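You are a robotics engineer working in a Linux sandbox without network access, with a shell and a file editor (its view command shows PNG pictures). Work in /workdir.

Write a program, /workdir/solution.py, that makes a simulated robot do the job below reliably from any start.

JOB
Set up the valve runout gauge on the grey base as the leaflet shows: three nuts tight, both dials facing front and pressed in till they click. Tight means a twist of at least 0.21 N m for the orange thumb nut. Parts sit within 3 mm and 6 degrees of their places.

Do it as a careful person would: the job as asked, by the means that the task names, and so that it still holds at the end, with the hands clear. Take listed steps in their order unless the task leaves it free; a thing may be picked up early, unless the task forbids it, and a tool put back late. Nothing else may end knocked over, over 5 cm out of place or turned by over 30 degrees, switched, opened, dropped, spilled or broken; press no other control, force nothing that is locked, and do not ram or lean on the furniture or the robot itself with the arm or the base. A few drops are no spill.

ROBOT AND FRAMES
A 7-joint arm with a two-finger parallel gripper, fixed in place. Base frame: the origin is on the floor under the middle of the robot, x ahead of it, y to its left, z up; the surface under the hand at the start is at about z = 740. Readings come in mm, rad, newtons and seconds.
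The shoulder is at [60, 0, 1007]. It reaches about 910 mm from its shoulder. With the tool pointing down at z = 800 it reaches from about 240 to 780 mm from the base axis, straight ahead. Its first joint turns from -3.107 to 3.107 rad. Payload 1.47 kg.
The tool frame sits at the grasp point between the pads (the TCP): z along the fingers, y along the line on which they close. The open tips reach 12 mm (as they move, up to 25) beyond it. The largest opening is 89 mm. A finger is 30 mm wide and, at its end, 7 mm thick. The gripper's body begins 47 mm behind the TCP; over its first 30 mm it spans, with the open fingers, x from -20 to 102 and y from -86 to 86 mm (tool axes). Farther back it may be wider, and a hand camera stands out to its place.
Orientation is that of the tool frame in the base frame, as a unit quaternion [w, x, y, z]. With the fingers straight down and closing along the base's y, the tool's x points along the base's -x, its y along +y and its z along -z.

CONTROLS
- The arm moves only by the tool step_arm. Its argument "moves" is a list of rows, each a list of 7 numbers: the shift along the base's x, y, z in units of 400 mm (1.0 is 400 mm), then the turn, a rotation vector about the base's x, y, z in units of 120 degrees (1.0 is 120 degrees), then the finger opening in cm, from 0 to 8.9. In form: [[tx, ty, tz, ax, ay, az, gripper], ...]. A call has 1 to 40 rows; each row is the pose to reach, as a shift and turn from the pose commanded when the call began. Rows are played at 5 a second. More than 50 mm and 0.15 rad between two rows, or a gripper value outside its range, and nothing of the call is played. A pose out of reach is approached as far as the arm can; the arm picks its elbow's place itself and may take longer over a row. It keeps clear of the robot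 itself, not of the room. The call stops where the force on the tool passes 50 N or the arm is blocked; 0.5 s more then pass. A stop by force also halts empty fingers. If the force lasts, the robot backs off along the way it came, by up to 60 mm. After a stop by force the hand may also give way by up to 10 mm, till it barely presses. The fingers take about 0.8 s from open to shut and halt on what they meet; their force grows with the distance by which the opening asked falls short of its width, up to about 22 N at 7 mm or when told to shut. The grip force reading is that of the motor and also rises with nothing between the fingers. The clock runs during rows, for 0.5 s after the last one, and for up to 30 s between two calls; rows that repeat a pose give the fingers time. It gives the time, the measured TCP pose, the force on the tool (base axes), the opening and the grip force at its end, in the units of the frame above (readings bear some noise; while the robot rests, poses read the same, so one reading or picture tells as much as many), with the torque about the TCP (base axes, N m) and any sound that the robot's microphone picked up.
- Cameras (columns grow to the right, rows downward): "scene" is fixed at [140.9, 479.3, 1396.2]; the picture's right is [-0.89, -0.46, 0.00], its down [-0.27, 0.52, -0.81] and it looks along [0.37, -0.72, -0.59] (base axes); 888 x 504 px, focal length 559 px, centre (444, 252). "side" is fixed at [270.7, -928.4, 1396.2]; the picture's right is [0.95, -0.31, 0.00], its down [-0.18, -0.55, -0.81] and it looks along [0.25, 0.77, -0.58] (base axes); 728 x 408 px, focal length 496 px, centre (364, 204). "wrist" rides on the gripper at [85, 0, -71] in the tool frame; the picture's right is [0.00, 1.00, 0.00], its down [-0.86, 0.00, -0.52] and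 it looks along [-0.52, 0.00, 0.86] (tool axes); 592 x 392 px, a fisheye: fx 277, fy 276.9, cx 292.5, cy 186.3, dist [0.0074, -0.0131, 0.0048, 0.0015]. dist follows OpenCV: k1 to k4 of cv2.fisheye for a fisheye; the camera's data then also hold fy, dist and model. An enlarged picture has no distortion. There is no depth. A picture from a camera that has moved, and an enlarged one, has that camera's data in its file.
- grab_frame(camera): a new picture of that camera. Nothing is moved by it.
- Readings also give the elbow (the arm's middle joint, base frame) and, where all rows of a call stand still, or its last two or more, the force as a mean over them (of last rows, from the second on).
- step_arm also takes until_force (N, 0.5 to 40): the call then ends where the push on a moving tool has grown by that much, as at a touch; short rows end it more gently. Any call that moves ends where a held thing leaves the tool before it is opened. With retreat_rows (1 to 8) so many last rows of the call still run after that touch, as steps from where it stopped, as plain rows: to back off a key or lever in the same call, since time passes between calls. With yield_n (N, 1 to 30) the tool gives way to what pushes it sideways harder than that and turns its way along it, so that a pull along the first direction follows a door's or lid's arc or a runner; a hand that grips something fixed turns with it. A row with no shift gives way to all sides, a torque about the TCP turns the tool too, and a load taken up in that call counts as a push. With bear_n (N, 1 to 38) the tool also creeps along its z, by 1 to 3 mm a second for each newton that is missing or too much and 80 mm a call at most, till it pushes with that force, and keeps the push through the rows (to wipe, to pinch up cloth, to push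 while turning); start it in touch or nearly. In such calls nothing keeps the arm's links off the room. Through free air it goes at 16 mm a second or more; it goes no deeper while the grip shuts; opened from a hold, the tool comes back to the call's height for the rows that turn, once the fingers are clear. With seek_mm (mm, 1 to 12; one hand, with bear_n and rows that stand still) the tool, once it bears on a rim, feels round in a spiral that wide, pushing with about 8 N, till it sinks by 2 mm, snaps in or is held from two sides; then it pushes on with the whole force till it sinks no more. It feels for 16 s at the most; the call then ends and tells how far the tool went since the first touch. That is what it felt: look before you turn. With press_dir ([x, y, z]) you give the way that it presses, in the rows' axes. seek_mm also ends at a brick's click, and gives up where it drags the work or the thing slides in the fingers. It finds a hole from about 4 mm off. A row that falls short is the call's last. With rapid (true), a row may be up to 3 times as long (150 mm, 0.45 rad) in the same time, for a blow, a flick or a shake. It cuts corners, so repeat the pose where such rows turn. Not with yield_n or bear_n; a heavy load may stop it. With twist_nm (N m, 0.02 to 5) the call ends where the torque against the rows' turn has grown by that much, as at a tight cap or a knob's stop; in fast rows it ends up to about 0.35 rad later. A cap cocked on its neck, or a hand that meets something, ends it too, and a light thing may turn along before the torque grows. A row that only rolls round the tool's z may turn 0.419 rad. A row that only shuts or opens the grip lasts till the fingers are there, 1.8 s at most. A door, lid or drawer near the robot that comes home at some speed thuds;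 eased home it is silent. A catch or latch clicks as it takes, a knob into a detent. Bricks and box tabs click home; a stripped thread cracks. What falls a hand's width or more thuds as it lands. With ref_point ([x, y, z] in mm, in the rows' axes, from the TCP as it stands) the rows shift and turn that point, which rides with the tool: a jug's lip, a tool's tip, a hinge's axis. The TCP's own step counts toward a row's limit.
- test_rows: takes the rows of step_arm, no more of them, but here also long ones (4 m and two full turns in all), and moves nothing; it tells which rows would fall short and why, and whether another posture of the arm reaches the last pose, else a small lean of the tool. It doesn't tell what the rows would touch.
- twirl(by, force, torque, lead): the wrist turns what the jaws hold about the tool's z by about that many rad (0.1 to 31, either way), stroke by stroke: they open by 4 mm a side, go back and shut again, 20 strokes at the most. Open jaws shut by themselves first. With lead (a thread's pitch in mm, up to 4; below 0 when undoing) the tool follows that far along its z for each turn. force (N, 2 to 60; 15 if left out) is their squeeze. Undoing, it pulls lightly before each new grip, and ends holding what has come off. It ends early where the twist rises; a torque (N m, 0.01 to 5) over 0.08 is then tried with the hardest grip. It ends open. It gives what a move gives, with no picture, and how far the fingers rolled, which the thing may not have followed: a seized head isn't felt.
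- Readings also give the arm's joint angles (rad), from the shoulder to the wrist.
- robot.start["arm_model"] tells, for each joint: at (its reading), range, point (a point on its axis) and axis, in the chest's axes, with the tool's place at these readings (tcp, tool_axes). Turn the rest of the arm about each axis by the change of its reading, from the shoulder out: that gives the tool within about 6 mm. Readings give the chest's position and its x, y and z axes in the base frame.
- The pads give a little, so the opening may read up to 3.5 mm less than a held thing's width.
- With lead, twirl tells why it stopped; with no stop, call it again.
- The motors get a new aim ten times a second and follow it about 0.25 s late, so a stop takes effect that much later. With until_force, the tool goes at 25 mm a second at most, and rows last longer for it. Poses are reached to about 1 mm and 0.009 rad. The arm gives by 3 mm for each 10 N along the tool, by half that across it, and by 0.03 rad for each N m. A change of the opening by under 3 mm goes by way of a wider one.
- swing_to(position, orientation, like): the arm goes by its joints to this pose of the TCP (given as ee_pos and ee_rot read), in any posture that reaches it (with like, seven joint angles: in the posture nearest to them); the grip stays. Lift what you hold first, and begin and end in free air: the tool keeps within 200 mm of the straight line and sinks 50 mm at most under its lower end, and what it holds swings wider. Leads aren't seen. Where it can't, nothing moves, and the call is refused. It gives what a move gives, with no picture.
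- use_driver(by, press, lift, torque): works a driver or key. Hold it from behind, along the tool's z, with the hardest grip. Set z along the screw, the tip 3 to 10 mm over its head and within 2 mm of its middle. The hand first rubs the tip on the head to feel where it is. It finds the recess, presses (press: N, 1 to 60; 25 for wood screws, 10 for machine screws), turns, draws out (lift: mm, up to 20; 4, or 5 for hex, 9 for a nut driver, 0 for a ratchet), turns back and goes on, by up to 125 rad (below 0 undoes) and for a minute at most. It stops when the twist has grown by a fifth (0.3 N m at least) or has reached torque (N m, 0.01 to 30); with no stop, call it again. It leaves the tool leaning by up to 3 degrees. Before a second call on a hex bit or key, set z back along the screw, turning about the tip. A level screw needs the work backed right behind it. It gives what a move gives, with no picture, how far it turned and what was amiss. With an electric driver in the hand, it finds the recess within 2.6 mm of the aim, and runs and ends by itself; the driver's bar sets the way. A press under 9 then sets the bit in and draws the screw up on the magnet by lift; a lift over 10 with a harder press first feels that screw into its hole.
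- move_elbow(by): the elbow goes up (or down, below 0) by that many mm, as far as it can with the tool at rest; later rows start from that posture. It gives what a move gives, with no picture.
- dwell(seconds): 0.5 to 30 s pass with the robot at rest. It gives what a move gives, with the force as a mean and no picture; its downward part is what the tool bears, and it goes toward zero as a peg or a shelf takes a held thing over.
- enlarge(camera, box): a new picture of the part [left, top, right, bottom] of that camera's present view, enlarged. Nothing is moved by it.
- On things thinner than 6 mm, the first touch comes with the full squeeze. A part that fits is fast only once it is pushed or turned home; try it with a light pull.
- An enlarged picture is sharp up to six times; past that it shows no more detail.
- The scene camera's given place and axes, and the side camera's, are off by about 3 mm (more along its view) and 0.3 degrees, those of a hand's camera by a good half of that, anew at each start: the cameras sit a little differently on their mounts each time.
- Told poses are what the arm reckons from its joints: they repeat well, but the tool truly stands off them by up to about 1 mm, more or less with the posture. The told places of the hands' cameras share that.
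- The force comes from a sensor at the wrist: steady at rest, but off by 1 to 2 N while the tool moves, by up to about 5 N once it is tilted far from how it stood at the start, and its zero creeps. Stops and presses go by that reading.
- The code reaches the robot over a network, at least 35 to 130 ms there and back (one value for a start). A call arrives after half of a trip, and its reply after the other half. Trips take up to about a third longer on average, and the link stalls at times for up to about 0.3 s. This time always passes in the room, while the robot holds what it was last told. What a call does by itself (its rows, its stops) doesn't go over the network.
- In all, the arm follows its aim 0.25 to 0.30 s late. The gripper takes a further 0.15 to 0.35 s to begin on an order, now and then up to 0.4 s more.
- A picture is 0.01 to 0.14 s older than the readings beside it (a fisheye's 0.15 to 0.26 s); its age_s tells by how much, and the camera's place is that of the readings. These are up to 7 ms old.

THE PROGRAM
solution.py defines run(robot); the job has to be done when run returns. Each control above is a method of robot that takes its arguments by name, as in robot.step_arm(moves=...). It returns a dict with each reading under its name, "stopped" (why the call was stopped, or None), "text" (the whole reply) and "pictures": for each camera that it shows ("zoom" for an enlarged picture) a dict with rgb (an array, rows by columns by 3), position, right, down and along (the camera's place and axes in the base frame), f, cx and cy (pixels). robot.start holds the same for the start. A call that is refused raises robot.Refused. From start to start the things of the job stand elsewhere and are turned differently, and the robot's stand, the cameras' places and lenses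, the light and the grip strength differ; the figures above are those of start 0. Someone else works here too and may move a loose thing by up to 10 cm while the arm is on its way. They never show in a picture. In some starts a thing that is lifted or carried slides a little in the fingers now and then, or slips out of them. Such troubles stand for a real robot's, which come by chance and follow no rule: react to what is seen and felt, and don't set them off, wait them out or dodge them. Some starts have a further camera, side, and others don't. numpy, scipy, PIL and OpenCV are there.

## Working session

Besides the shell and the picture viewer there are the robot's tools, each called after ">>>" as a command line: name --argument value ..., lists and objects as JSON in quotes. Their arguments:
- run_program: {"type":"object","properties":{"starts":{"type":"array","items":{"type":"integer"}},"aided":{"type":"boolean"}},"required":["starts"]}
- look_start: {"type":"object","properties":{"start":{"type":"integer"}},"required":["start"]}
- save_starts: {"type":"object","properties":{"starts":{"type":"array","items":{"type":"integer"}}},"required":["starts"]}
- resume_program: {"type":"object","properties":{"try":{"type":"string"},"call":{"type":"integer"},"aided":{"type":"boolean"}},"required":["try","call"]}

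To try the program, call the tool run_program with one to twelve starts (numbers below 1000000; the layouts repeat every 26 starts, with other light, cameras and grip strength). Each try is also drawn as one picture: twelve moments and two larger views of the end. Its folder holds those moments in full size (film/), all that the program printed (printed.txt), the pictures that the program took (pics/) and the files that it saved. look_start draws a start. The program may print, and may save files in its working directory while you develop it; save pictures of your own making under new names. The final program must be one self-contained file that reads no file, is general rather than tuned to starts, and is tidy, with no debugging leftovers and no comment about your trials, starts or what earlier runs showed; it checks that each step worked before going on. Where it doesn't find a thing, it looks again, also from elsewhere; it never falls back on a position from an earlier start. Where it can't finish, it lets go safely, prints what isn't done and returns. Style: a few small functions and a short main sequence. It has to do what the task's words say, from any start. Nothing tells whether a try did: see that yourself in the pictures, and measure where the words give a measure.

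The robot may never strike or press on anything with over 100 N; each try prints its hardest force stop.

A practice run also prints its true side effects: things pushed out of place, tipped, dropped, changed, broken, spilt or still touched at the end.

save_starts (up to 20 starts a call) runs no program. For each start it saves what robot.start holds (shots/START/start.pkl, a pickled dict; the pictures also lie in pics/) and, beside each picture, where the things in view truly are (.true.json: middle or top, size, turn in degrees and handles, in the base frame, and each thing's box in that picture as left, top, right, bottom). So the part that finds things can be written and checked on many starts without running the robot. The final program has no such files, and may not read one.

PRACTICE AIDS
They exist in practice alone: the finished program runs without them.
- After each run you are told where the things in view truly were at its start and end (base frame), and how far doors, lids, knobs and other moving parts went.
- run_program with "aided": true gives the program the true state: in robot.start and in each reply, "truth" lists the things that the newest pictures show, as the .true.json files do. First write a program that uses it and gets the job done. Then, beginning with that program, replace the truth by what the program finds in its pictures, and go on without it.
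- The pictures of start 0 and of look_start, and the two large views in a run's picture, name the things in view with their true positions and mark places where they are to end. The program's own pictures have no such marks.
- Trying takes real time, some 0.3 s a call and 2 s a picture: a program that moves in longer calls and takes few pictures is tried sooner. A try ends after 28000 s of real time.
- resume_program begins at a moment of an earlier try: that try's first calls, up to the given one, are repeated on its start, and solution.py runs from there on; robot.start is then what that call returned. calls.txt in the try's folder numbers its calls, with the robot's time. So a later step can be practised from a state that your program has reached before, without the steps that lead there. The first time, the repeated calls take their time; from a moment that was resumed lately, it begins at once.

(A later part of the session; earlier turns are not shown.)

```bash
cd /workdir && cat src/a_geom.py src/b_things.py
```

```text
"""Builds the valve runout gauge from the loose parts on the bench, in the leaflet's order.

Every thing is a union of convex solids. Its pose is found by fitting the solids' edges to
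pictures of the hand camera, on the bench as well as in the hand. Lengths are in mm, poses
are 4 x 4 matrices in the robot's base frame.
"""
import collections
import contextlib
import functools
import itertools
import math
import re

import cv2
import numpy as np
from scipy.optimize import least_squares
from scipy.spatial import ConvexHull, cKDTree
from scipy.spatial.transform import Rotation

X, Y, Z = np.eye(3)
inv, norm = np.linalg.inv, np.linalg.norm


# ---------------------------------------------------------------- poses and shapes

def shift(*offset):
    T = np.eye(4)
    T[:3, 3] = np.hstack(offset)
    return T


def turn(axis, degrees):
    T = np.eye(4)
    T[:3, :3] = cv2.Rodrigues(np.asarray(axis, float) * math.radians(degrees))[0]
    return T


def apply(T, points):
    return np.asarray(points, float) @ T[:3, :3].T + T[:3, 3]


def rotvec(T):
    return Rotation.from_matrix(T[:3, :3]).as_rotvec()


def nudged(T, delta):
    """T shifted by delta[:3] and turned about its own origin by the vector delta[3:]."""
    moved = shift(T[:3, 3] + delta[:3])
    moved[:3, :3] = cv2.Rodrigues(np.asarray(delta[3:], float))[0] @ T[:3, :3]
    return moved


def difference(A, B):
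    """The delta that nudges B into A."""
    return np.r_[A[:3, 3] - B[:3, 3], rotvec(A @ inv(B))]


def box(xs, ys, zs, corner=0):
    """Corner points of a box whose upright edges may be rounded."""
    arc = np.radians(np.arange(0, 91, 15))
    outline = [(x - sx * corner * (1 - math.cos(a)), y - sy * corner * (1 - math.sin(a)))
               for x, sx in zip(xs, (-1, 1)) for y, sy in zip(ys, (-1, 1)) for a in arc]
    return np.array([(x, y, z) for x, y in outline for z in zs], float)


def slab(outline, ys):
    """Corner points of an outline in x and z that is drawn out along y."""
    return np.array([(x, y, z) for x, z in outline for y in ys], float)


def circle(centre, axis, radius, count=None):
    count = count or (16 if radius < 6 else 32)
    angle = (np.arange(count) + 0.5) * 2 * np.pi / count
    u, v = np.roll(axis, 1), np.roll(axis, 2)
    return centre + radius * (1 + 3.3 / count ** 2) * (
        np.outer(np.cos(angle), u) + np.outer(np.sin(angle), v))


def rod(foot, axis, *profile):
    """Corner points of a turned piece, given as (height, radius) pairs."""
    count = 16 if max(r for _, r in profile) < 6 else 32
    return np.vstack([circle(np.add(foot, h * axis), axis, r, count) for h, r in profile])


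def thinned(points, spacing):
    return points[np.unique((points / spacing).round(), axis=0, return_index=True)[1]]


class Shape:
    """Convex solids and circular marks (centre, normal, radius), sampled along their edges.

    stress tells how much each solid's edges count, where small solids tell the thing from others.
    glint is the width of the highlights on a shiny thing, which aren't edges.
    """

    def __init__(self, solids, marks=(), spacing=2.5, stress=itertools.repeat(1), glint=0.0):
        self.glint = glint
        self.hulls = [ConvexHull(points) for points in solids]
        self.planes = [np.unique(h.equations.round(5), axis=0) for h in self.hulls]
        self.corners = [h.points[h.vertices] for h in self.hulls]
        rows = []
        for hull, factor in zip(self.hulls, stress):
            for a, b, n1, n2 in self.hull_edges(hull):
                count = max(1, round(norm(b - a) / spacing))
                weight, crease = factor * norm(b - a) / count / spacing, n1 @ n2 < 0.8
                rows += [np.r_[a + (b - a) * (k + 0.5) / count, (b - a) / norm(b - a), n1, n2,
                               weight, crease] for k in range(count)]
        rows = np.array(rows)
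        rows = rows[sum(self.depth(p, rows[:, :3]) < 0.02 for p in self.planes) < 2]
        for centre, normal, radius in marks:
            points = circle(centre, normal, radius, 16)
            points = centre + (points - centre) * radius / norm(points[0] - centre)
            rows = np.vstack([rows] + [np.r_[p, np.cross(normal, p - centre) / radius, normal,
                                             normal, 1, 1] for p in points])
        self.points, self.tangents, self.left, self.right = np.split(rows[:, :12], 4, axis=1)
        self.weights, self.creases = rows[:, 12], rows[:, 13] > 0
        self.vertices = np.vstack(self.corners)
        self.centre = (self.vertices.min(0) + self.vertices.max(0)) / 2
        self.radius = norm(self.vertices - self.centre, axis=1).max()
        faces = np.vstack([self.scatter(h.points[corners], 2 * spacing)
                           for h in self.hulls for corners in h.simplices])
        self.skin = np.vstack([thinned(self.points, spacing), thinned(faces, 2 * spacing)])

    @staticmethod
    def scatter(triangle, spacing):
        count = math.ceil(norm(triangle - np.roll(triangle, 1, 0), axis=1).max() / spacing)
        a, b = np.triu_indices(count + 1)
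        return np.c_[a, b - a, count - b] @ triangle / count

    @staticmethod
    def hull_edges(hull):
        for i, near in enumerate(hull.neighbors):
            for j in near[near > i]:
                n1, n2 = hull.equations[i, :3], hull.equations[j, :3]
                if n1 @ n2 < 0.9999:
                    a, b = hull.points[np.intersect1d(hull.simplices[i], hull.simplices[j])]
                    yield a, b, n1, n2

    @staticmethod
    def depth(planes, points):
        return (points @ planes[:, :3].T + planes[:, 3]).max(1)

    def holds(self, points, margin=0.0):
        return np.any([self.depth(planes, points) < margin for planes in self.planes], axis=0)

    def near_sight(self, eye, points):
        rays = (points - eye) / norm(points - eye, axis=1, keepdims=True)
        return (norm(self.centre - eye) ** 2 - (rays @ (self.centre - eye)) ** 2 < self.radius ** 2).any()

    def hides(self, eye, points, margin=-0.1):
        """Whether the shape, grown by margin, lies between eye and each point (own frame)."""
        hidden = np.zeros(len(points), bool)
        for planes in self.planes if self.near_sight(eye, points) else ():
            start = planes[:, :3] @ eye + planes[:, 3] - margin
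            slope = (points - eye) @ planes[:, :3].T
            cut = -start / np.where(abs(slope) < 1e-9, 1e-9, slope)
            enter = np.where(slope < 0, cut, 0).max(1)
            leave = np.where(slope >= 0, cut, 1).min(1)
            hidden |= enter < leave
        return hidden

    def facing(self, eye):
        """Indices of the edge samples that are turned toward eye (own frame)."""
        sight = eye - self.points
        a, b = (sight * self.left).sum(1) > 0, (sight * self.right).sum(1) > 0
        return np.flatnonzero((a != b) | (a & self.creases))

    def outline(self, eye):
        shown = self.facing(eye)
        return shown[~self.hides(eye, self.points[shown])]


# ---------------------------------------------------------------- the things of the job

def pin(x, y, bottom, top, radius, bevel=1.0):
    return rod((x, y, 0), Z, (bottom, radius), (top - bevel, radius), (top, radius - bevel))


def both_halves(outline, ys):
    return [slab([(side * x, z) for x, z in outline], ys) for side in (-1, 1)]


BENCH = 740.0
PLATE = np.vstack([box((-77 + i, 83 - i), (-134 + i, 66 - i), (-d, d - 16), 1.8 - i)
                   for i, d in ((0, 1.75), (0.23, 0.88), (0.88, 0.23), (1.75, 0))])
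SHAPES = {
    "base": Shape(
        [PLATE, box((-70, -36), (-32.5, -13.5), (0, 29.7)),
         pin(-63, -23, 29.7, 44, 3), pin(-46, -23, 29.7, 59.5, 4),
         pin(48, 27, 0, 92, 4), pin(69, 27, 0, 83, 3),
         pin(48, -54, 0, 78, 4), pin(69, -54, 0, 69, 3)]
        + [pin(x, y, 0, 12, 3) for x in (-15, 15) for y in (0, -80, -115)]
        + [pin(x, y, 0, 2, 4.5, 0) for x in (-67, 73) for y in (-124, 56)],
        [((0, y, 0.3), Z, 5) for y in (0, -80, -115)]),
    "leaflet": Shape([apply(turn(Y, 29), box((0, 1.5), (-210, 210), (1, 304)))], spacing=5),
    "holder": Shape([box((-24, 24), (-60, 60), (0, 46), 1.5)],
                    [((0, y, z), Z, r) for y in (-34, 34) for z, r in ((46, 5.6), (45, 4.5))]),
    "rest": Shape([box((-14, 14), (-50, 50), (0, 12))]
                  + [box(xs, ys, (12, 27)) for xs in ((-14, -4), (4, 14))
                     for ys in ((-48, -38), (32, 42))]),
    "vee": Shape(both_halves([(0, 0), (22, 0), (22, 30), (9, 30), (0, 21)], (-7, 7))),
    "stop": Shape([slab([(-22, 0), (22, 0), (22, 24), (10, 38), (-10, 38), (-22, 24)], (-7, 7)),
                   rod((0, 0, 26), Y, (-11.5, 4), (-10.5, 5), (10.5, 5), (11.5, 4))]),
    "valve": Shape([rod((0, 0, 0), Y, (-65, 3.5), (-60, 3.5)), rod((0, 0, 0), Y, (-60, 3.5), (47.5, 3.5)),
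                    rod((0, 0, 0), Y, (47.5, 3.5), (55, 6.3)),
                    rod((0, 0, 0), Y, (55, 6.3), (61, 15), (62.6, 18), (63.6, 18), (65, 17))],
                   stress=(4, 0.6, 1.5, 1), glint=3),
    "roller": Shape([box((-25, 12), (-10, 10), (0, 18), 4.3),
                     box((11, 51), (5.6, 9.1), (6.8, 17)), box((11, 51), (-9.1, -5.6), (6.8, 17)),
                     rod((46, 0, 11), Y, (-4.9, 11), (4.9, 11))],
                    [((x, 0, z), n, r) for x, r in ((0, 4.5), (-17, 3.5))
                     for z, n in ((18, Z), (0, -Z))]),
    "nut": Shape([rod((0, 0, 0), Z, (0, 14), (16, 14))],
                 [((0, 0, 16), Z, 4.2), ((0, 0, 0), -Z, 4.2)]),
    "black": Shape([rod((0, 0, 0), Z, (0, 10), (66, 10))], [((0, 0, 66), Z, 6)]),
    "brass": Shape([rod((0, 0, 0), Z, (0, 10), (52, 10))], [((0, 0, 52), Z, 6)]),
    "arm": Shape([box((-60, 30), (-11, 11), (0, 14), 7)],
                 [((x, 0, z), n, r) for x, r in ((0, 4.5), (21, 3.5)) for z, n in ((14, Z), (0, -Z))]
                 + [((-48, 0, 14), Z, 8), ((-48, 0, 14), Z, 6), ((-48, 0, 0), -Z, 4.5)]),
    "dial": Shape([rod((0, 0, 0), X, (-9, 20.3), (-8.3, 21), (-5, 21)),
                   rod((0, 0, 0), X, (-5, 19.2), (8.2, 19.2)),
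                   rod((0, 0, 0), Z, (-25, 7), (-17, 7)), rod((0, 0, 0), Z, (19, 3), (29, 3)),
                   rod((0, 0, 0), Z, (-48.4, 2), (-44.8, 4), (-25, 4)),
                   rod((0, 0, 0), Z, (-61, 1), (-59, 2), (-48.4, 2))],
                  [((-9, 0, 0), -X, 19.3)], stress=(0.4, 0.4, 1.5, 3, 3, 2)),
}

# Ranges of hue, saturation and brightness, in a picture whose bench has BENCH_COLOUR.
BENCH_COLOUR = (0.62, 0.6, 0.5)
GREY, WOOD = ((-60, 300), (0, 0.13), (0.2, 9)), ((26, 38), (0.27, 0.62), (0.3, 9))
COLOURS = {
    "base": GREY, "leaflet": GREY, "holder": WOOD, "rest": WOOD, "dial": GREY,
    "vee": ((195, 245), (0.15, 1), (0.15, 9)), "arm": ((85, 160), (0.14, 1), (0.15, 9)),
    "stop": ((-15, 16), (0.33, 1), (0.15, 9)), "nut": ((15, 29), (0.42, 1), (0.3, 9)),
    "roller": ((36, 54), (0.42, 1), (0.3, 9)), "brass": ((30, 62), (0.36, 1), (0.2, 9)),
    "black": ((-60, 300), (0, 0.45), (0, 0.48)), "valve": ((-60, 300), (0, 0.3), (0, 0.62))}

# The turns that leave a thing looking the same, and the ways it lies on the bench (usual first).
FLIPS = [np.eye(4), turn(Z, 180)]
SPINS = [turn(Z, angle) for angle in range(0, 360, 30)]
TWINS = {kind: [np.eye(4)] for kind in SHAPES}
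TWINS.update(vee=FLIPS, stop=FLIPS, holder=FLIPS, valve=[turn(Y, a) for a in range(0, 360, 30)])
UP, ON_END, SIDES = np.eye(4), turn(Y, 90), [turn(X, 90), turn(X, -90)]
LYING = {kind: [UP] for kind in SHAPES}
LYING.update(
    vee=[UP, SIDES[0], ON_END, turn(X, 180)], stop=[UP, turn(X, 78), ON_END, turn(X, 180)],
    roller=[UP, *SIDES, turn(Y, 176)], arm=[UP, *SIDES, turn(X, 180)],
    valve=[turn(X, 6.5), turn(X, -90)],
    dial=[ON_END, turn(Y, -90), turn(X, 72), turn(X, -72), turn(Y, 103), turn(Y, -103)])
for name in ("nut", "black", "brass"):
    TWINS[name], LYING[name] = SPINS, [UP, ON_END]

# Where a thing lies or stands in its wooden keeper.
KEEPERS = {"valve": ("rest", [flip @ shift(0, y, 25) for flip in FLIPS for y in (-5, 0, 5)]),
           "dial": ("holder", [shift(0, y, 71) @ spin for y in (-34, 34) for spin in SPINS])}


def laid(kind, lie, heading=0, spot=(0, 0)):
    """The pose of a thing that lies on the bench with its middle over spot."""
    T = turn(Z, heading) @ lie @ shift(-SHAPES[kind].centre)
    return shift(spot, BENCH - apply(T, SHAPES[kind].vertices)[:, 2].min()) @ T


class Thing:
    def __init__(self, kind, pose):
        self.kind, self.shape, self.pose = kind, SHAPES[kind], pose
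        self.seated, self.lift = False, 0

    @property
    def centre(self):
        return apply(self.pose, self.shape.centre)

    @property
    def skin(self):
        return apply(self.pose, self.shape.skin)

    def overlaps(self, other):
        return (norm(other.centre - self.centre) < 12
                or other.shape.holds(apply(inv(other.pose), self.skin), 1).mean() > 0.15)


# The seats in the leaflet's order: kind, place on the base, and how far the thing slides in.
SEATS = [
    ("stop", (0, -115, 0), 12), ("vee", (0, -80, 0), 12), ("vee", (0, 0, 0), 12),
    ("valve", (0, -38, 26), 10), ("roller", (-46, -23, 29.7), 30), ("nut", (-46, -23, 47.7), 12),
    ("black", (48, 27, 0), 92), ("brass", (48, -54, 0), 78),
    ("arm", (48, -54, 52), 26), ("arm", (48, 27, 66), 26),
    ("nut", (48, -54, 66), 12), ("nut", (48, 27, 80), 12),
    ("dial", (0, -54, 91), 36), ("dial", (0, 27, 105), 36)]
```

```bash
cd /workdir && cat src/c_vision.py src/c_wsearch.py
```

```text
# ---------------------------------------------------------------- pictures

class View:
    """An undistorted picture of the hand camera, with the hand's pose and gap at that time."""

    def __init__(self, picture, tool, gap, mount_error, balance=None):
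        rgb = cv2.GaussianBlur(picture["rgb"].astype(np.float32), (0, 0), 1.0)
        self.log, self.size = np.log(rgb + 25), np.array(rgb.shape[1::-1])
        self.f, self.centre = picture["f"], np.array([picture["cx"], picture["cy"]]) - 0.5
        self.told = shift(picture["position"])
        axes = np.column_stack([picture[k] for k in ("right", "down", "along")])
        self.told[:3, :3] = Rotation.from_matrix(axes).as_matrix()
        self.pose, self.tool, self.hand = self.told @ mount_error, tool, (fingers(round(gap)), tool)
        self.clear = ~self.silhouette(*self.hand, grown=4)
        self.balance = np.median(rgb[self.clear], axis=0) if balance is None else balance
        self.hsv = cv2.cvtColor((rgb / self.balance * BENCH_COLOUR).astype(np.float32), cv2.COLOR_RGB2HSV)
        self.hsv[..., 0] = (self.hsv[..., 0] + 60) % 360 - 60
        self.hsv[..., 2] /= np.percentile(self.hsv[..., 2][self.clear], 75)

    def project(self, points):
        local = apply(inv(self.pose), points)
        depth = np.maximum(local[..., 2:], 1)
        return self.centre + self.f * local[..., :2] / depth, depth[..., 0]

    def on_level(self, pixels, height):
        """The points at that height which show at the pixels."""
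        rays = np.c_[(pixels - self.centre) / self.f, np.ones(len(pixels))] @ self.pose[:3, :3].T
        return self.pose[:3, 3] + rays * (height - self.pose[2, 3]) / np.minimum(rays[:, 2:], -0.05)

    def shows(self, pixels):
        """Whether the pixels lie in the picture and beside the hand."""
        inside = ((pixels > 2) & (pixels < self.size - 3)).all(-1)
        return inside & self.at(self.clear, pixels)

    def at(self, image, pixels):
        u, v = np.moveaxis(np.clip(pixels + 0.5, 0, self.size - 1).astype(int), -1, 0)
        return image[v, u]

    def silhouette(self, shape, T, grown=0):
        mask = np.zeros(self.size[::-1], np.uint8)
        for corners in shape.corners:
            pixels = np.clip(self.project(apply(T, corners))[0], -9000, 9000)
            cv2.fillConvexPoly(mask, cv2.convexHull(pixels.round().astype(np.int32)), 1)
        return cv2.dilate(mask, np.ones((2 * grown + 1,) * 2)) > 0

    def coloured(self, colour):
        return (cv2.inRange(self.hsv, *np.transpose(colour)) > 0) & self.clear

    def edge_maps(self):
        """For eight directions: how well an edge across that direction shows near each pixel."""
        small = cv2.resize(self.log, None, fx=0.5, fy=0.5, interpolation=cv2.INTER_AREA)
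        gy, gx = np.gradient(small, axis=(0, 1))
        twice = ((gx + 1j * gy) ** 2).sum(2)
        slope = np.sqrt(abs(twice))
        strength = np.clip((slope - 0.025) / (slope + 0.05), 0, 1)
        maps = [strength * np.clip(np.cos(np.angle(twice) - k * np.pi / 4), 0, 1) for k in range(8)]
        return np.array([cv2.GaussianBlur(cv2.dilate(m.astype(np.float32), np.ones((3, 3))), (0, 0), 1)
                         for m in maps])


def sample(image, pixels):
    pixels = pixels.astype(np.float32)
    return cv2.remap(image, pixels[..., 0], pixels[..., 1], cv2.INTER_LINEAR,
                     borderMode=cv2.BORDER_REPLICATE)


def edge_offsets(view, shape, T, reach, blockers):
    """Searches the picture across each visible edge sample, for reach mm to both sides.

    Returns per sample: how a nudge of T moves it across its edge, the offsets and strengths
    of the picture's edges there, its weight and the size of a pixel.
    """
    eye = view.pose[:3, 3]
    shown = shape.outline(apply(inv(T), eye))
    points = apply(T, shape.points[shown])
    pixels = view.project(points)[0]
    keep = ((pixels > 2) & (pixels < view.size - 3)).all(1)
    for other, place in [view.hand, *blockers]:
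        keep[keep] = ~other.hides(apply(inv(place), eye), apply(inv(place), points[keep]), 0.3)
    shown, points = shown[keep], points[keep]
    if len(shown) < 8:
        return None
    tangents = shape.tangents[shown] @ T[:3, :3].T
    across = np.cross(tangents, points - eye)
    seen_length = norm(across, axis=1) / norm(points - eye, axis=1)
    across /= norm(across, axis=1, keepdims=True)
    pixels, depth = view.project(points)
    along = view.project(points + tangents * 0.1)[0] - pixels
    normal = along[:, ::-1] * (1, -1) / (norm(along, axis=1, keepdims=True) + 1e-9)
    pixel = 0.1 / ((view.project(points + across * 0.1)[0] - pixels) * normal).sum(1)
    size = np.median(abs(pixel))
    count = int(np.clip((reach + shape.glint) / size, 3, 60)) + 2
    steps = np.arange(-count, count + 1)
    lines = pixels[:, None] + steps[:, None] * normal[:, None]
    beside = normal[:, None, ::-1] * (1.5, -1.5)
    profile = sum(sample(view.log, lines + k * beside) for k in (-1, 0, 1)) / 3
    if shape.glint:
        profile = cv2.morphologyEx(profile, cv2.MORPH_OPEN, np.ones((1, 2 * round(shape.glint / 2 / size) + 1)))
    slope = norm(profile[:, 2:] - profile[:, :-2], axis=2) / 2
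    a, b, c = slope[:, :-2], slope[:, 1:-1], slope[:, 2:]
    peak = (b > a) & (b >= c)
    offsets = steps[2:-2] + np.where(peak, (a - c) / np.minimum(2 * (a - 2 * b + c), -1e-9), 0)
    strength = peak * np.clip((b - 0.012) / (b + 0.03), 0, 1)
    motion = np.c_[across, np.cross(points - T[:3, 3], across)]
    return motion, offsets * pixel[:, None], strength, shape.weights[shown] * seen_length, abs(pixel)


def fit(shape, guess, views, spread, blockers=(), reaches=(5, 2.5, 1.2, 0.8), axes=np.eye(4)):
    """Moves the shape from guess till its edges lie on those of the pictures.

    spread holds how far it may shift along (mm) and turn about (degrees) the given axes.
    Returns the pose and the share of its visible edges that the pictures bear out, with an
    allowance for a shiny thing, whose outline mirrors its surroundings.
    """
    frame = np.kron(np.eye(2), axes[:3, :3])
    prior = frame @ np.diag(np.r_[spread[:3], np.radians(spread[3:])] ** -2.0) @ frame.T
    T, share = guess, 0.0
    for reach in reaches:
        found = [f for f in (edge_offsets(v, shape, T, reach, blockers) for v in views) if f]
        if not found:
            return guess, 0.0
        away, delta = difference(T, guess), np.zeros(6)
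        for blur in np.linspace(0.6, 0.25, 6) * reach:
            matrix, vector, borne = prior.copy(), -prior @ away, []
            for motion, offsets, strength, weight, pixel in found:
                width = np.maximum(1.2 * pixel, max(blur, 0.3 + shape.glint / 10))[:, None]
                odds = strength * np.exp(-0.5 * ((offsets - (motion @ delta)[:, None]) / width) ** 2)
                total = odds.sum(1) + 1e-9
                support = total / (total + 0.15)
                trust = weight * support / (3 * width[:, 0]) ** 2
                matrix += motion.T @ (motion * trust[:, None])
                vector += motion.T @ (trust * (odds * offsets).sum(1) / total)
                borne.append((weight @ np.minimum(total / 0.3, 1), weight.sum()))
            delta = np.linalg.solve(matrix, vector)
        T, share = nudged(T, delta), np.divide(*np.sum(borne, axis=0))
    return T, share * (1 + shape.glint / 18)


# ---------------------------------------------------------------- finding things

FLAT, PROPPED = (5, 5, 0.3, 0.3, 0.3, 6), (5, 5, 6, 10, 10, 8)
SOCKETS = {("dial", "holder"), ("dial", "arm")}


def headings(kind, T, count):
    """The pose T turned to count headings, less those that look alike."""
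    angles = np.arange(count) * 360 / count
    for twin in TWINS[kind][1:]:
        spin = T @ twin @ inv(T)
        if spin[2, 2] > 0.999:
            angles = angles[angles < (179.9 if spin[0, 0] < -0.999 else 1)]
    return [turn(Z, angle) @ T for angle in angles]


def templates(kind, usual):
    """Poses in which a thing of the kind may lie over the origin."""
    lies = [laid(kind, lie) for lie in LYING[kind][:1 if usual and kind != "dial" else None]]
    lies += [shift(0, 0, BENCH + 25)] if kind == "valve" else []
    return [T for lie in lies for T in headings(kind, lie, 4 * math.ceil(SHAPES[kind].radius / 5))]


def template_scores(view, shape, T, spots, mask):
    """How well the picture fits the shape at the pose T, shifted to each of the spots."""
    middle = shift(spots.mean(0)) @ T
    shown = shape.facing(apply(inv(middle), view.pose[:3, 3]))
    length = np.cumsum(shape.weights[shown])
    shown = shown[np.searchsorted(length, np.linspace(0.3, length[-1] - 0.3, 48))]
    edge = apply(middle, shape.points[shown])
    along = view.project(edge + shape.tangents[shown] @ T[:3, :3].T)[0] - view.project(edge)[0]
    direction = np.round(np.arctan2(along[:, 0], -along[:, 1]) * 8 / np.pi).astype(int) % 8
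    core = apply(T, 0.3 * shape.centre + 0.7 * shape.skin[::len(shape.skin) // 12])
    scores = view.at(mask, view.project(core + spots[:, None])[0]).mean(1) ** 0.5
    good = scores > 0.55
    pixels = view.project(apply(T, shape.points[shown]) + spots[good, None])[0]
    u, v = np.moveaxis(np.clip(pixels / 2 + 0.25, 0, view.size // 2 - 1).astype(int), -1, 0)
    scores[good] *= np.where(view.shows(pixels), view.edge_maps[direction, v, u], 0.15).mean(1)
    return scores * good


def guesses(kind, view, known, usual):
    """Scored poses at which the picture may show a thing of the kind."""
    shape, mask = SHAPES[kind], view.coloured(COLOURS[kind])
    for thing in known:
        if thing.kind != "rest" and (thing.kind != "base" or usual):
            mask &= ~view.silhouette(thing.shape, thing.pose, 1)
    poses = templates(kind, usual)
    step = max(2.5, shape.radius / 25)
    seeds = cv2.dilate(cv2.morphologyEx(mask.astype(np.uint8), cv2.MORPH_OPEN, np.ones((2, 2))), np.ones((7, 7)))
    spots = view.on_level(np.argwhere(seeds[::2, ::2])[:, ::-1] * 2, apply(poses[0], shape.centre)[2])
    spots = np.unique((spots[(spots[:, 0] > 270) & (spots[:, 0] < 930)] / step).round() * (step, step, 0), axis=0)
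    tiles = np.unique(spots // (32 * step), axis=0, return_inverse=True)[1].ravel()
    for tile in set(tiles):
        near = spots[tiles == tile]
        for T in poses if len(near) > 8 else ():
            scores = template_scores(view, shape, T, near, mask)
            yield scores.max(), shift(near[scores.argmax()]) @ T


def solids(things):
    return [(thing.shape, thing.pose) for thing in things]


def crossing(kind, T, known):
    """The share of a thing at T that would lie inside the known things."""
    skin, centre = apply(T, SHAPES[kind].skin[::5]), apply(T, SHAPES[kind].centre)
    return sum(other.shape.holds(apply(inv(other.pose), skin), -1.5).mean() for other in known
               if norm(other.centre - centre) < other.shape.radius + SHAPES[kind].radius
               and (kind, other.kind) not in SOCKETS)


def colour_match(kind, T, views, known):
    """How far a thing at T would have its colour, where the views show it."""
    shape, matches = SHAPES[kind], []
    core = apply(T, 0.25 * shape.centre + 0.75 * shape.skin[::5])
    for view in views:
        points = core
        for other, place in solids(known):
            points = points[~other.hides(apply(inv(place), view.pose[:3, 3]), apply(inv(place), points))]
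        pixels = view.project(points)[0]
        matches += list(view.at(view.coloured(COLOURS[kind]), pixels[view.shows(pixels)]))
    enough = 0.22 if kind in ("valve", "dial") else 0.5
    return min(1, sum(matches) / max(len(matches), len(core) / 2) / enough)


def wrong_side(T, views):
    """The share of the views in which a dial at T shows its other side: only the face has a hub."""
    wrong = []
    for view in views:
        sight = apply(inv(T), view.pose[:3, 3])
        rings = [circle(8.4 * np.sign(sight[0]) * X, X, radius) for radius in (0.6, 1.4, 4.5)]
        pixels = view.project(apply(T, rings))[0]
        if abs(sight[0]) > 0.4 * norm(sight) and view.shows(pixels).all():
            light = sample(view.log, pixels).mean(2)
            wrong.append((np.percentile(light[2], 15) - light[:2].min() > 0.09) != (sight[0] < 0))
    return np.mean(wrong or 0)


def judge(kind, T, views, known, spread, reaches=(5, 2.5, 1.2, 0.8)):
    """Fits a thing of the kind from the guess T; returns how sure it is and its pose."""
    T, share = fit(SHAPES[kind], T, views, spread, solids(known), reaches)
    sunk = max(0, BENCH - 1.5 - apply(T, SHAPES[kind].vertices)[:, 2].min())
    flaws = 3 * crossing(kind, T, known) + sunk / 20 + (0.3 * wrong_side(T, views) if kind == "dial" else 0)
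    return share * colour_match(kind, T, views, known) ** 0.5 - flaws, T


def propped(kind, sure, T, views, known):
    """Tries whether a thing that fits poorly as it lies at T is propped up on something."""
    shape, tries = SHAPES[kind], [(sure + 0.04, T)]
    level = np.delete(T[:3, :3].T, abs(T[2, :3]).argmax(), axis=0)
    centre = shift(apply(T, shape.centre))
    for axis in (0 * Z, *level, *-level) if 0.3 < sure < 0.9 else ():
        tilted = centre @ turn(axis, 14) @ inv(centre) @ T
        rise = max(0, BENCH - apply(tilted, shape.vertices)[:, 2].min())
        tries.append(judge(kind, shift(0, 0, rise) @ tilted, views, known, PROPPED))
    best, T = max(tries, key=lambda pair: pair[0])
    return max(sure, best - 0.04), T


def best_views(views, point, count=3):
    """The views that show the point best."""
    def worth(view):
        pixel, depth = view.project(point)
        return view.f / depth * (1.5 - abs(pixel - view.centre).max() / view.centre[0])
    return sorted((v for v in views if v.shows(v.project(point)[0])), key=worth)[-count:]


def search(kind, views, known, usual=True, tries=12):
    """The likeliest poses of things of the kind that aren't known yet, as (sureness, pose)."""
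    shape, tried, found = SHAPES[kind], [], []
    marks = shape.vertices[::max(1, len(shape.vertices) // 8)]
    scored = [guess for view in views for guess in guesses(kind, view, known, usual) if guess[0] > 0.15]
    for _, T in sorted(scored, key=lambda guess: -guess[0]):
        if len(found) == tries:
            break
        if all(abs(apply(T, marks) - old).max() > 14 for old in tried) and crossing(kind, T, known) < 0.2:
            tried += [apply(T @ twin, marks) for twin in TWINS[kind]]
            found.append(judge(kind, T, best_views(views, apply(T, shape.centre)), known, FLAT))
    return sorted(found, key=lambda pair: -pair[0])


def find_leaflet(base, views):
    """The leaflet leans against the wall, somewhere behind the base."""
    places = [base.pose @ shift(x, y, -16) for x in (100, 120) for y in range(-200, 201, 20)]
    fits = [fit(SHAPES["leaflet"], T, views, (10, 10, 0.3, 0.3, 1, 2), reaches=(12, 6, 3, 1.5)) for T in places]
    return Thing("leaflet", max(fits, key=lambda f: f[1])[0])


def calibrate(base, views):
    """Finds how the hand camera sits off its told place, from views of the base from several sides."""
    corners = apply(base.pose, base.shape.corners[0][::8])
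    views = [v for v in views if v.shows(v.project(corners)[0]).mean() > 0.7]
    middle = shift(base.shape.centre)
    sightings = [inv(v.pose) @ fit(base.shape, base.pose, [v], (5, 5, 5, 1, 1, 1))[0] @ middle for v in views]

    def misfits(guess):
        mount, pose = nudged(np.eye(4), guess[:6]), nudged(base.pose, guess[6:])
        misses = [difference(v.told @ mount @ seen, pose @ middle) for v, seen in zip(views, sightings)]
        return np.r_[np.ravel(misses / np.repeat([0.6, 0.005], 3)),
                     guess[:6] / (2, 2, 4, 0.003, 0.003, 0.003),
                     (pose[2, 3] - BENCH - 16) / 0.3, pose[2, :2] / 0.0005]

    best = least_squares(misfits, np.zeros(12), loss="soft_l1", x_scale="jac").x
    base.pose = nudged(base.pose, best[6:])
    return nudged(np.eye(4), best[:6])
```

```bash
cd /workdir && cat src/d_arm.py src/e_plan.py
```

```text
# ---------------------------------------------------------------- the arm's reach and bulk

SHOULDER = np.array([60.0, 0.0, 1007.0])
REACH = 641.0
DOWN = turn(X, 180)
CAMERA = shift(85, 0, -71) @ turn(Y, -31.1) @ turn(Z, 90)


def fingertip(gap):
    """How far the fingers reach beyond the TCP."""
    return math.sqrt(55 ** 2 - (gap / 2 - 9) ** 2) - 30


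def hand_boxes(width, gap):
    """Low and high corners of the boxes that hold the hand's half at +y, from width to gap."""
    h, tip = gap / 2, fingertip(width)
    return np.array([
        ((-16, h, tip - 39), (16, h + 7, tip)), ((-7.5, h, tip - 45), (7.5, h + 14, tip - 8)),
        ((-14, h - 2, tip - 60), (14, h + 24, tip - 41)),
        ((-14, h - 12, tip - 85), (14, h + 34, tip - 49)),
        ((-7, 30, -95), (7, min(h + 51, 87), tip - 58 - gap / 8)),
        ((-20, -52, -80), (31, 52, -45)), ((-38, -52, -150), (38, 52, -76)),
        ((-53, -53, -280), (53, 53, -140)), ((-56, -18, -120), (0, 18, -77)),
        ((74, -22, -96), (110, 22, -62)), ((30, -15, -126), (90, 15, -85))])


@functools.lru_cache(None)
def fingers(gap):
    return Shape([box(*corners.T) * (1, side, 1) for corners in hand_boxes(gap, gap)[:6]
                  for side in (-1, 1)], spacing=50)


def wrists(tools):
    """For tool poses: the wrist's centre, its distance from the shoulder, its bend and its roll."""
    x, y, z, tcp = np.moveaxis(tools[..., :3, :], -1, 0)
    flange = tcp - 247 * z - SHOULDER
    unit = lambda v: v / (norm(v, axis=-1, keepdims=True) + 1e-9)
    across = lambda v: unit(v - (v * z).sum(-1, keepdims=True) * z)
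    outward = unit(flange * (1, 1, 0))
    offset = across(outward + 0.5 * Z * (z * outward).sum(-1, keepdims=True).clip(0))
    wrist = flange - 76 * offset
    far = norm(wrist, axis=-1)
    pitch = (np.arcsin(wrist[..., 2] / far) - 0.22
             - np.arccos(np.clip((far ** 2 + 34700) / (702 * far), -1, 1)))[..., None]
    forearm = np.cos(pitch) * unit(wrist * (1, 1, 0)) + np.sin(pitch) * Z
    return (wrist + SHOULDER, far, np.arccos(np.clip((forearm * z).sum(-1), -1, 1)),
            np.arctan2(-(offset * y).sum(-1), (offset * x).sum(-1)))


def strain(tools):
    """How hard the arm finds these poses; infinite where it can't reach them."""
    _, far, bend, roll = wrists(tools)
    lean = np.degrees(np.arccos(np.clip(-tools[..., 2, 2], -1, 1)))
    cost = ((lean / 38) ** 2 + np.clip((far - 610) / 30, 0, None) + np.clip(2 - bend / 0.25, 0, None)
            + np.clip((abs(roll) - 2.6) / 0.4, 0, None))
    beyond = (far > REACH) | (far < 230) | (lean > 68) | ((abs(roll) > 2.95) & (far > 600))
    return np.where(beyond, np.inf, cost)


def within_reach(T):
    """T, drawn toward the shoulder as far as the arm needs it."""
    for _ in range(4):
        wrist, far = wrists(T)[:2]
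        inward = (SHOULDER - wrist) * (1, 1, 0)
        T = shift(inward / norm(inward) * max(far - REACH - 2, 0)) @ T
    return T


def box_distance(points, boxes):
    outside = np.maximum(np.maximum(boxes[:, 0] - points[:, None], points[:, None] - boxes[:, 1]), 0)
    return math.sqrt(np.einsum("ijk,ijk->ij", outside, outside).min(initial=1e4))


def bench_room(tools, boxes):
    """The height of the hand's lowest corner above the bench."""
    up = tools[..., 2, :3] * 1.0
    up[..., 1] = -abs(up[..., 1])
    lowest = up @ boxes.mean(1).T - abs(up) @ np.ptp(boxes, axis=1).T / 2
    return np.minimum(lowest.min(-1) + tools[..., 2, 3], wrists(tools)[0][..., 2] - 62) - BENCH


def room(tool, boxes, points, enough=20.0):
    """The least distance between the hand and the points, counted up to enough."""
    local = (points - tool[:3, 3]) @ tool[:3, :3]
    local[:, 1] = abs(local[:, 1])
    near = ((local > boxes.min((0, 1)) - enough) & (local < boxes.max((0, 1)) + enough)).all(1)
    return min(box_distance(local[near], boxes), enough)


def to_polar(T):
    """A pose as bearing, radius and height about the shoulder, lean (two numbers) and roll."""
    x, y = T[:2, 3] - SHOULDER[:2]
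    local = turn(Z, -math.degrees(math.atan2(y, x))) @ T
    axis = np.cross(-Z, local[:3, 2])
    lean = axis * math.atan2(norm(axis), -local[2, 2]) / (norm(axis) + 1e-12)
    upright = inv(nudged(DOWN, np.r_[0, 0, 0, lean])) @ local
    return np.r_[math.atan2(y, x), math.hypot(x, y), T[2, 3], lean[:2],
                 math.atan2(upright[1, 0], upright[0, 0])]


def from_polar(polar):
    bearing, radius, height, lean_x, lean_y, roll = polar
    local = nudged(DOWN, np.r_[radius, 0, height, lean_x, lean_y, 0]) @ turn(Z, math.degrees(roll))
    return shift(SHOULDER[:2], 0) @ turn(Z, math.degrees(bearing)) @ local


def sweep(*corners):
    """Poses, one for each row, along straight lines between polar corners."""
    poses = []
    for a, b in zip(corners, corners[1:]):
        marks = [from_polar(a + (b - a) * k / 12) for k in range(13)]
        steps = np.array([difference(B, A) for A, B in zip(marks, marks[1:])])
        count = 12 * max(norm(steps[:, :3], axis=1).max() / 42, norm(steps[:, 3:], axis=1).max() / 0.14)
        count = math.ceil(count - 1e-3)
        poses += [within_reach(from_polar(a + (b - a) * (k + 1) / count)) for k in range(count)]
    return poses


def line(start, goal, step=40.0):
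    delta = difference(goal, start)
    count = max(1, math.ceil(norm(delta[:3]) / step), math.ceil(norm(delta[3:]) / 0.13))
    return [nudged(start, delta * (k + 1) / count) for k in range(count)]


# ---------------------------------------------------------------- planning grips and hand-overs

SPARE = 10.0        # how much wider than a thing the fingers open
HOVER = 60.0        # how far short of a grip the hand stops to look
HAND_OVER = 4.0     # the cost of setting a thing down and taking it again

# Where the pads may bear: closing axis, width, and the middle and half sides of the patch.
PINCHES = {
    "vee": [(Y, 14, (0, 0, 14), (22, 0, 13)), (X, 44, (0, 0, 15), (0, 7, 15))],
    "stop": [(X, 44, (0, 0, 13), (0, 7, 11)), (Y, 23, (0, 0, 26), (2, 0, 2))],
    "valve": [(X, 7, (0, 5, 0), (0, 26, 0))],
    "roller": [(Y, 20, (-3, 0, 9), (12, 0, 9)), (X, 82, (16, 0, 11), (0, 1, 1))],
    "arm": [(Y, 22, (-15, 0, 7), (38, 0, 7))],
    "nut": [(Y, 28, (0, 0, 8), (0, 0, 8))],
    "black": [(Y, 20, (0, 0, 44), (0, 0, 22))],
    "brass": [(Y, 20, (0, 0, 32), (0, 0, 20))],
    "dial": [(Y, 42, (-2, 0, 0), (6, 0, 0)), (X, 17, (0, 0, 0), (0, 10, 10))]}
ROUND_THE_BEZEL = [turn(X, angle) for angle in (15, -15, 30, -30, 45, -45)]

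# A place for a thing: its pose, the thing that bears it, how far it slides in from above,
# and whether it is the thing's seat in the gauge.
Place = collections.namedtuple("Place", "pose owner lift final", defaults=(None, 0, False))
# Tool poses in a thing's frame, with the thing's width, the fingers' opening and a cost for each.
Grips = collections.namedtuple("Grips", "poses widths openings costs")
# One carry: the tool's pose for taking the thing, the thing's pose in the hand, and where it goes.
Step = collections.namedtuple("Step", "cost thing tool held width opening place")


@functools.lru_cache(None)
def grips(kind):
    """All good tool poses for holding a thing of the kind, in the thing's frame."""
    found = []
    for axis, width, middle, half in PINCHES[kind]:
        patch = np.array(list(itertools.product(*(np.linspace(-h, h, h + 1) for h in half)))) + middle
        tip, boxes = fingertip(width), hand_boxes(width, width + SPARE)
        for roll, angle in itertools.product((0, 180), range(0, 360, 15)):
            facing = shift(middle) @ turn(axis, angle) @ turn(Z, roll + 90 * axis[0])
            for bite, offset in itertools.product((-7, -4, -1, 2, 5, 8, 11, 15, 20), (0, -5, 5, -10, 10)):
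                tool = facing @ shift(offset, 0, bite - tip)
                x, _, z = apply(inv(tool), patch).T
                depth = np.minimum(16 - abs(x), 19.5 - abs(z - tip + 19.5))
                if depth.max() > 4 and room(tool, boxes, SHAPES[kind].skin, 3) > 2:
                    borne = patch[depth > 0]
                    cost = (6 / (2 + norm(borne.std(0))) + norm(borne.mean(0) - middle) / 12
                            + max(0, 9 - depth.max()) / 3 + abs(offset) / 30)
                    found.append((tool, width, min(width + SPARE, 89), cost + 4 * (width > 70)))
    if kind == "dial":
        found += [(spin @ tool, 42, opening, cost + 0.6) for tool, width, opening, cost in found
                  for spin in ROUND_THE_BEZEL if width == 42 and cost < 2.2
                  and room(spin @ tool, hand_boxes(width, opening), SHAPES[kind].skin, 3) > 2]
    return Grips(*map(np.array, zip(*found)))


def tightness(gap, least):
    return np.where(gap < least, np.inf, np.clip((least + 3.5 - gap) / 2.5, 0, None) ** 2)


def prospects(kind, ways, place):
    """The tool's poses and their costs on an empty bench, for each twin and grip at the place."""
    tools = place.pose @ np.array(TWINS[kind])[:, None] @ ways.poses
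    cost = np.where(tools[..., 2, 2] < -0.37, ways.costs, np.inf)
    if kind == "nut" and place.lift:
        off_axis = norm(apply(inv(place.pose), tools[..., :3, 3])[..., :2], axis=-1)
        cost[(tools[..., 2, 2] > -0.995) | (off_axis > 2.5)] = np.inf
    for width, opening in set(zip(ways.widths, ways.openings)):
        some = np.isfinite(cost) & (ways.widths == width)
        cost[some] += tightness(bench_room(tools[some], hand_boxes(width, opening)), 1.5)
    some = np.isfinite(cost)
    cost[some] += np.maximum(strain(tools[some]), strain(shift(0, 0, place.lift + 5) @ tools[some]))
    return tools, cost


def surroundings(points, centre):
    """The points near centre, thinned out where only the bulk of the hand can come."""
    far = norm(points - centre, axis=1)
    return np.vstack([points[far < 70], thinned(points[(far >= 70) & (far < 380)], 7)])


def crowding(tool, width, opening, points):
    """The cost of the hand's nearness to the points, on its way in along the tool's z."""
    boxes = hand_boxes(width, opening)
    boxes[:, 0, 2] -= HOVER
    boxes[5:] += np.array([-2, 2])[:, None]
    cost = tightness(room(tool, boxes, points, 5), 1.0)
    return cost + tightness(norm(points - wrists(tool)[0], axis=1).min(initial=99), 66) if cost < 9 else np.inf


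def cheapest_chain(table, ends):
    """The cheapest way from place 0 to one of the ends, as its cost and a list of (place, grip)."""
    left = np.where(ends, 0, np.inf)
    for _ in range(4 if len(table) > 2 else 1):
        onward = table + left[:, None]
        onward[0] = np.inf
        totals = table + onward.min(0)
        left = np.where(ends, 0, totals.min(1) + HAND_OVER)
    chain, place = [], 0
    while np.isfinite(left[0]) and not ends[place]:
        way = totals[place].argmin()
        chain += [(place, way), (onward[:, way].argmin(), way)]
        place = chain[-1][0]
    return left[0], chain


def first_step(thing, ways, places, ends, points):
    """Plans from the first of the places to an end, testing for room only what the plan uses."""
    tools, costs = map(np.array, zip(*(prospects(thing.kind, ways, place) for place in places)))
    table, tested, near = costs.min(1), set(), {}
    while True:
        cost, chain = cheapest_chain(table, np.array(ends))
        chain = [(place, costs[place, :, way].argmin(), way) for place, way in chain]
        if tested.issuperset(chain):
            break
        for place, twin, way in set(chain) - tested:
            if place not in near:
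                near[place] = surroundings(points, apply(places[place].pose, thing.shape.centre))
            costs[place, twin, way] += crowding(
                tools[place, twin, way], ways.widths[way], ways.openings[way], near[place])
            table[place, way] = costs[place, :, way].min()
        tested.update(chain)
    if not chain:
        return None
    take, give, way = tools[chain[0]], tools[chain[1]], chain[0][2]
    held = inv(take) @ places[0].pose
    log("plan", thing.kind, cost, "steps", len(chain) // 2, "tested", len(tested), "w", ways.widths[way], ways.openings[way], "polar", np.degrees(to_polar(take)[3:]).round(), np.degrees(to_polar(give)[3:]).round(), "grip", ways.poses[way][:3, 3].round())  # DEV
    return Step(cost, thing, take, held, ways.widths[way], ways.openings[way],
                places[chain[1][0]]._replace(pose=give @ held))


def free_spot(thing, scene):
    """A spot of the bench that is easy to reach and far from everything but the thing."""
    spots = np.mgrid[380:640:10, -280:281:10].reshape(2, -1).T + (0, scene.base.centre[1])
    free = np.minimum(cKDTree(scene.points(thing)[:, :2]).query(spots)[0], 120)
    return spots[np.argmax(free - abs(norm(spots - SHOULDER[:2], axis=1) - 450) / 6)]


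def resting_places(thing, scene):
    """Places where the thing may be set down for a while: on the free bench, or in the holder."""
    spot, others = free_spot(thing, scene), cKDTree(scene.points(thing))
    lies = LYING[thing.kind][:1 if thing.kind == "valve" else 3 if thing.kind in ("arm", "roller") else 2]
    poses = [shift(spot, 0) @ T for lie in lies for T in headings(thing.kind, laid(thing.kind, lie), 12)]
    places = [Place(T) for T in poses if others.query(apply(T, thing.shape.skin[::9]))[0].min() > 8]
    for holder in scene.of_kind("holder") if thing.kind == "dial" else ():
        for pose in holder.pose @ np.array(KEEPERS["dial"][1]):
            if all(norm(other.centre - pose[:3, 3]) > 40 for other in scene.others(thing, holder)):
                places.append(Place(pose, holder, 36))
    return places


def plan_to_seat(thing, seat, scene):
    """The first step of the easiest way to the seat, with changes of grip if they are needed."""
    ways, points, places = grips(thing.kind), scene.points(thing), [Place(thing.pose), seat]
    step = first_step(thing, ways, places, [False, True], points)
    if step and step.cost < 2 * HAND_OVER + 4:
        return step
    places += resting_places(thing, scene)
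    return first_step(thing, ways, places, [place is seat for place in places], points)


def plan_aside(thing, scene, ways, skew=0):
    """A step to a resting place. With a skew, the fingers come askew and turn it as they shut."""
    pose = shift(thing.centre) @ turn(Z, skew) @ shift(-thing.centre) @ thing.pose
    angle = math.radians(abs(skew))
    ways = ways._replace(openings=np.minimum(ways.openings / math.cos(angle) + 32 * math.tan(angle), 89))
    places = [Place(pose)] + resting_places(thing, scene)
    points = scene.points() if skew else scene.points(thing)
    return first_step(thing, ways, places, [place is not places[0] for place in places], points)


def next_step(kind, seat, scene):
    """Brings a part nearer to the seat, or out of a tight spot, or takes away what is in its way."""
    parts = [thing for thing in scene.of_kind(kind) if not thing.seated]
    if not parts:
        raise Mishap("it isn't on the bench")
    steps = [step for step in (plan_to_seat(thing, seat, scene) for thing in parts) if step]
    if steps:
        return min(steps, key=lambda step: step.cost)
    neighbours = [thing for thing in scene.others(*parts) if thing.kind in PINCHES and not thing.seated
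                  and any(cKDTree(part.skin).query(thing.skin)[0].min() < 25 for part in parts)]
    ways_out = ([(thing, 0) for thing in neighbours]
                + list(itertools.product(parts + neighbours, (20, -20, 35, -35, 50, -50))))
    for thing, skew in ways_out:
        if step := plan_aside(thing, scene, grips(thing.kind), skew):
            return step
    raise Mishap("the fingers can't get at it")


class Scene:
    """What is known to be on the bench, and where things were looked for in vain."""

    def __init__(self, base):
        self.base, self.things, self.clutter, self.misses = base, [base], np.zeros((0, 3)), []
        self.stale = True

    def of_kind(self, kind):
        return [thing for thing in self.things if thing.kind == kind]

    def others(self, *left_out):
        return [thing for thing in self.things if thing not in left_out]

    def points(self, *left_out):
        return np.vstack([self.clutter] + [thing.skin for thing in self.others(*left_out)])

    def doubts(self, thing):
        """How often a close look failed to find such a thing at its place."""
        return sum(miss.kind == thing.kind and norm(miss.centre - thing.centre) < 6 for miss in self.misses)

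    def open_seats(self):
        """The seats that are still empty, in the leaflet's order, as (kind, place)."""
        seats = []
        for kind, spot, lift in SEATS:
            pose = self.base.pose @ shift(spot)
            near = lambda thing: norm(thing.pose[:3, 3] - pose[:3, 3])
            if not any(thing.seated and near(thing) < 10 for thing in self.of_kind(kind)):
                arms = self.of_kind("arm") if kind == "dial" else []
                seats.append((kind, Place(pose, min(arms, key=near, default=self.base), lift, True)))
        return seats
```

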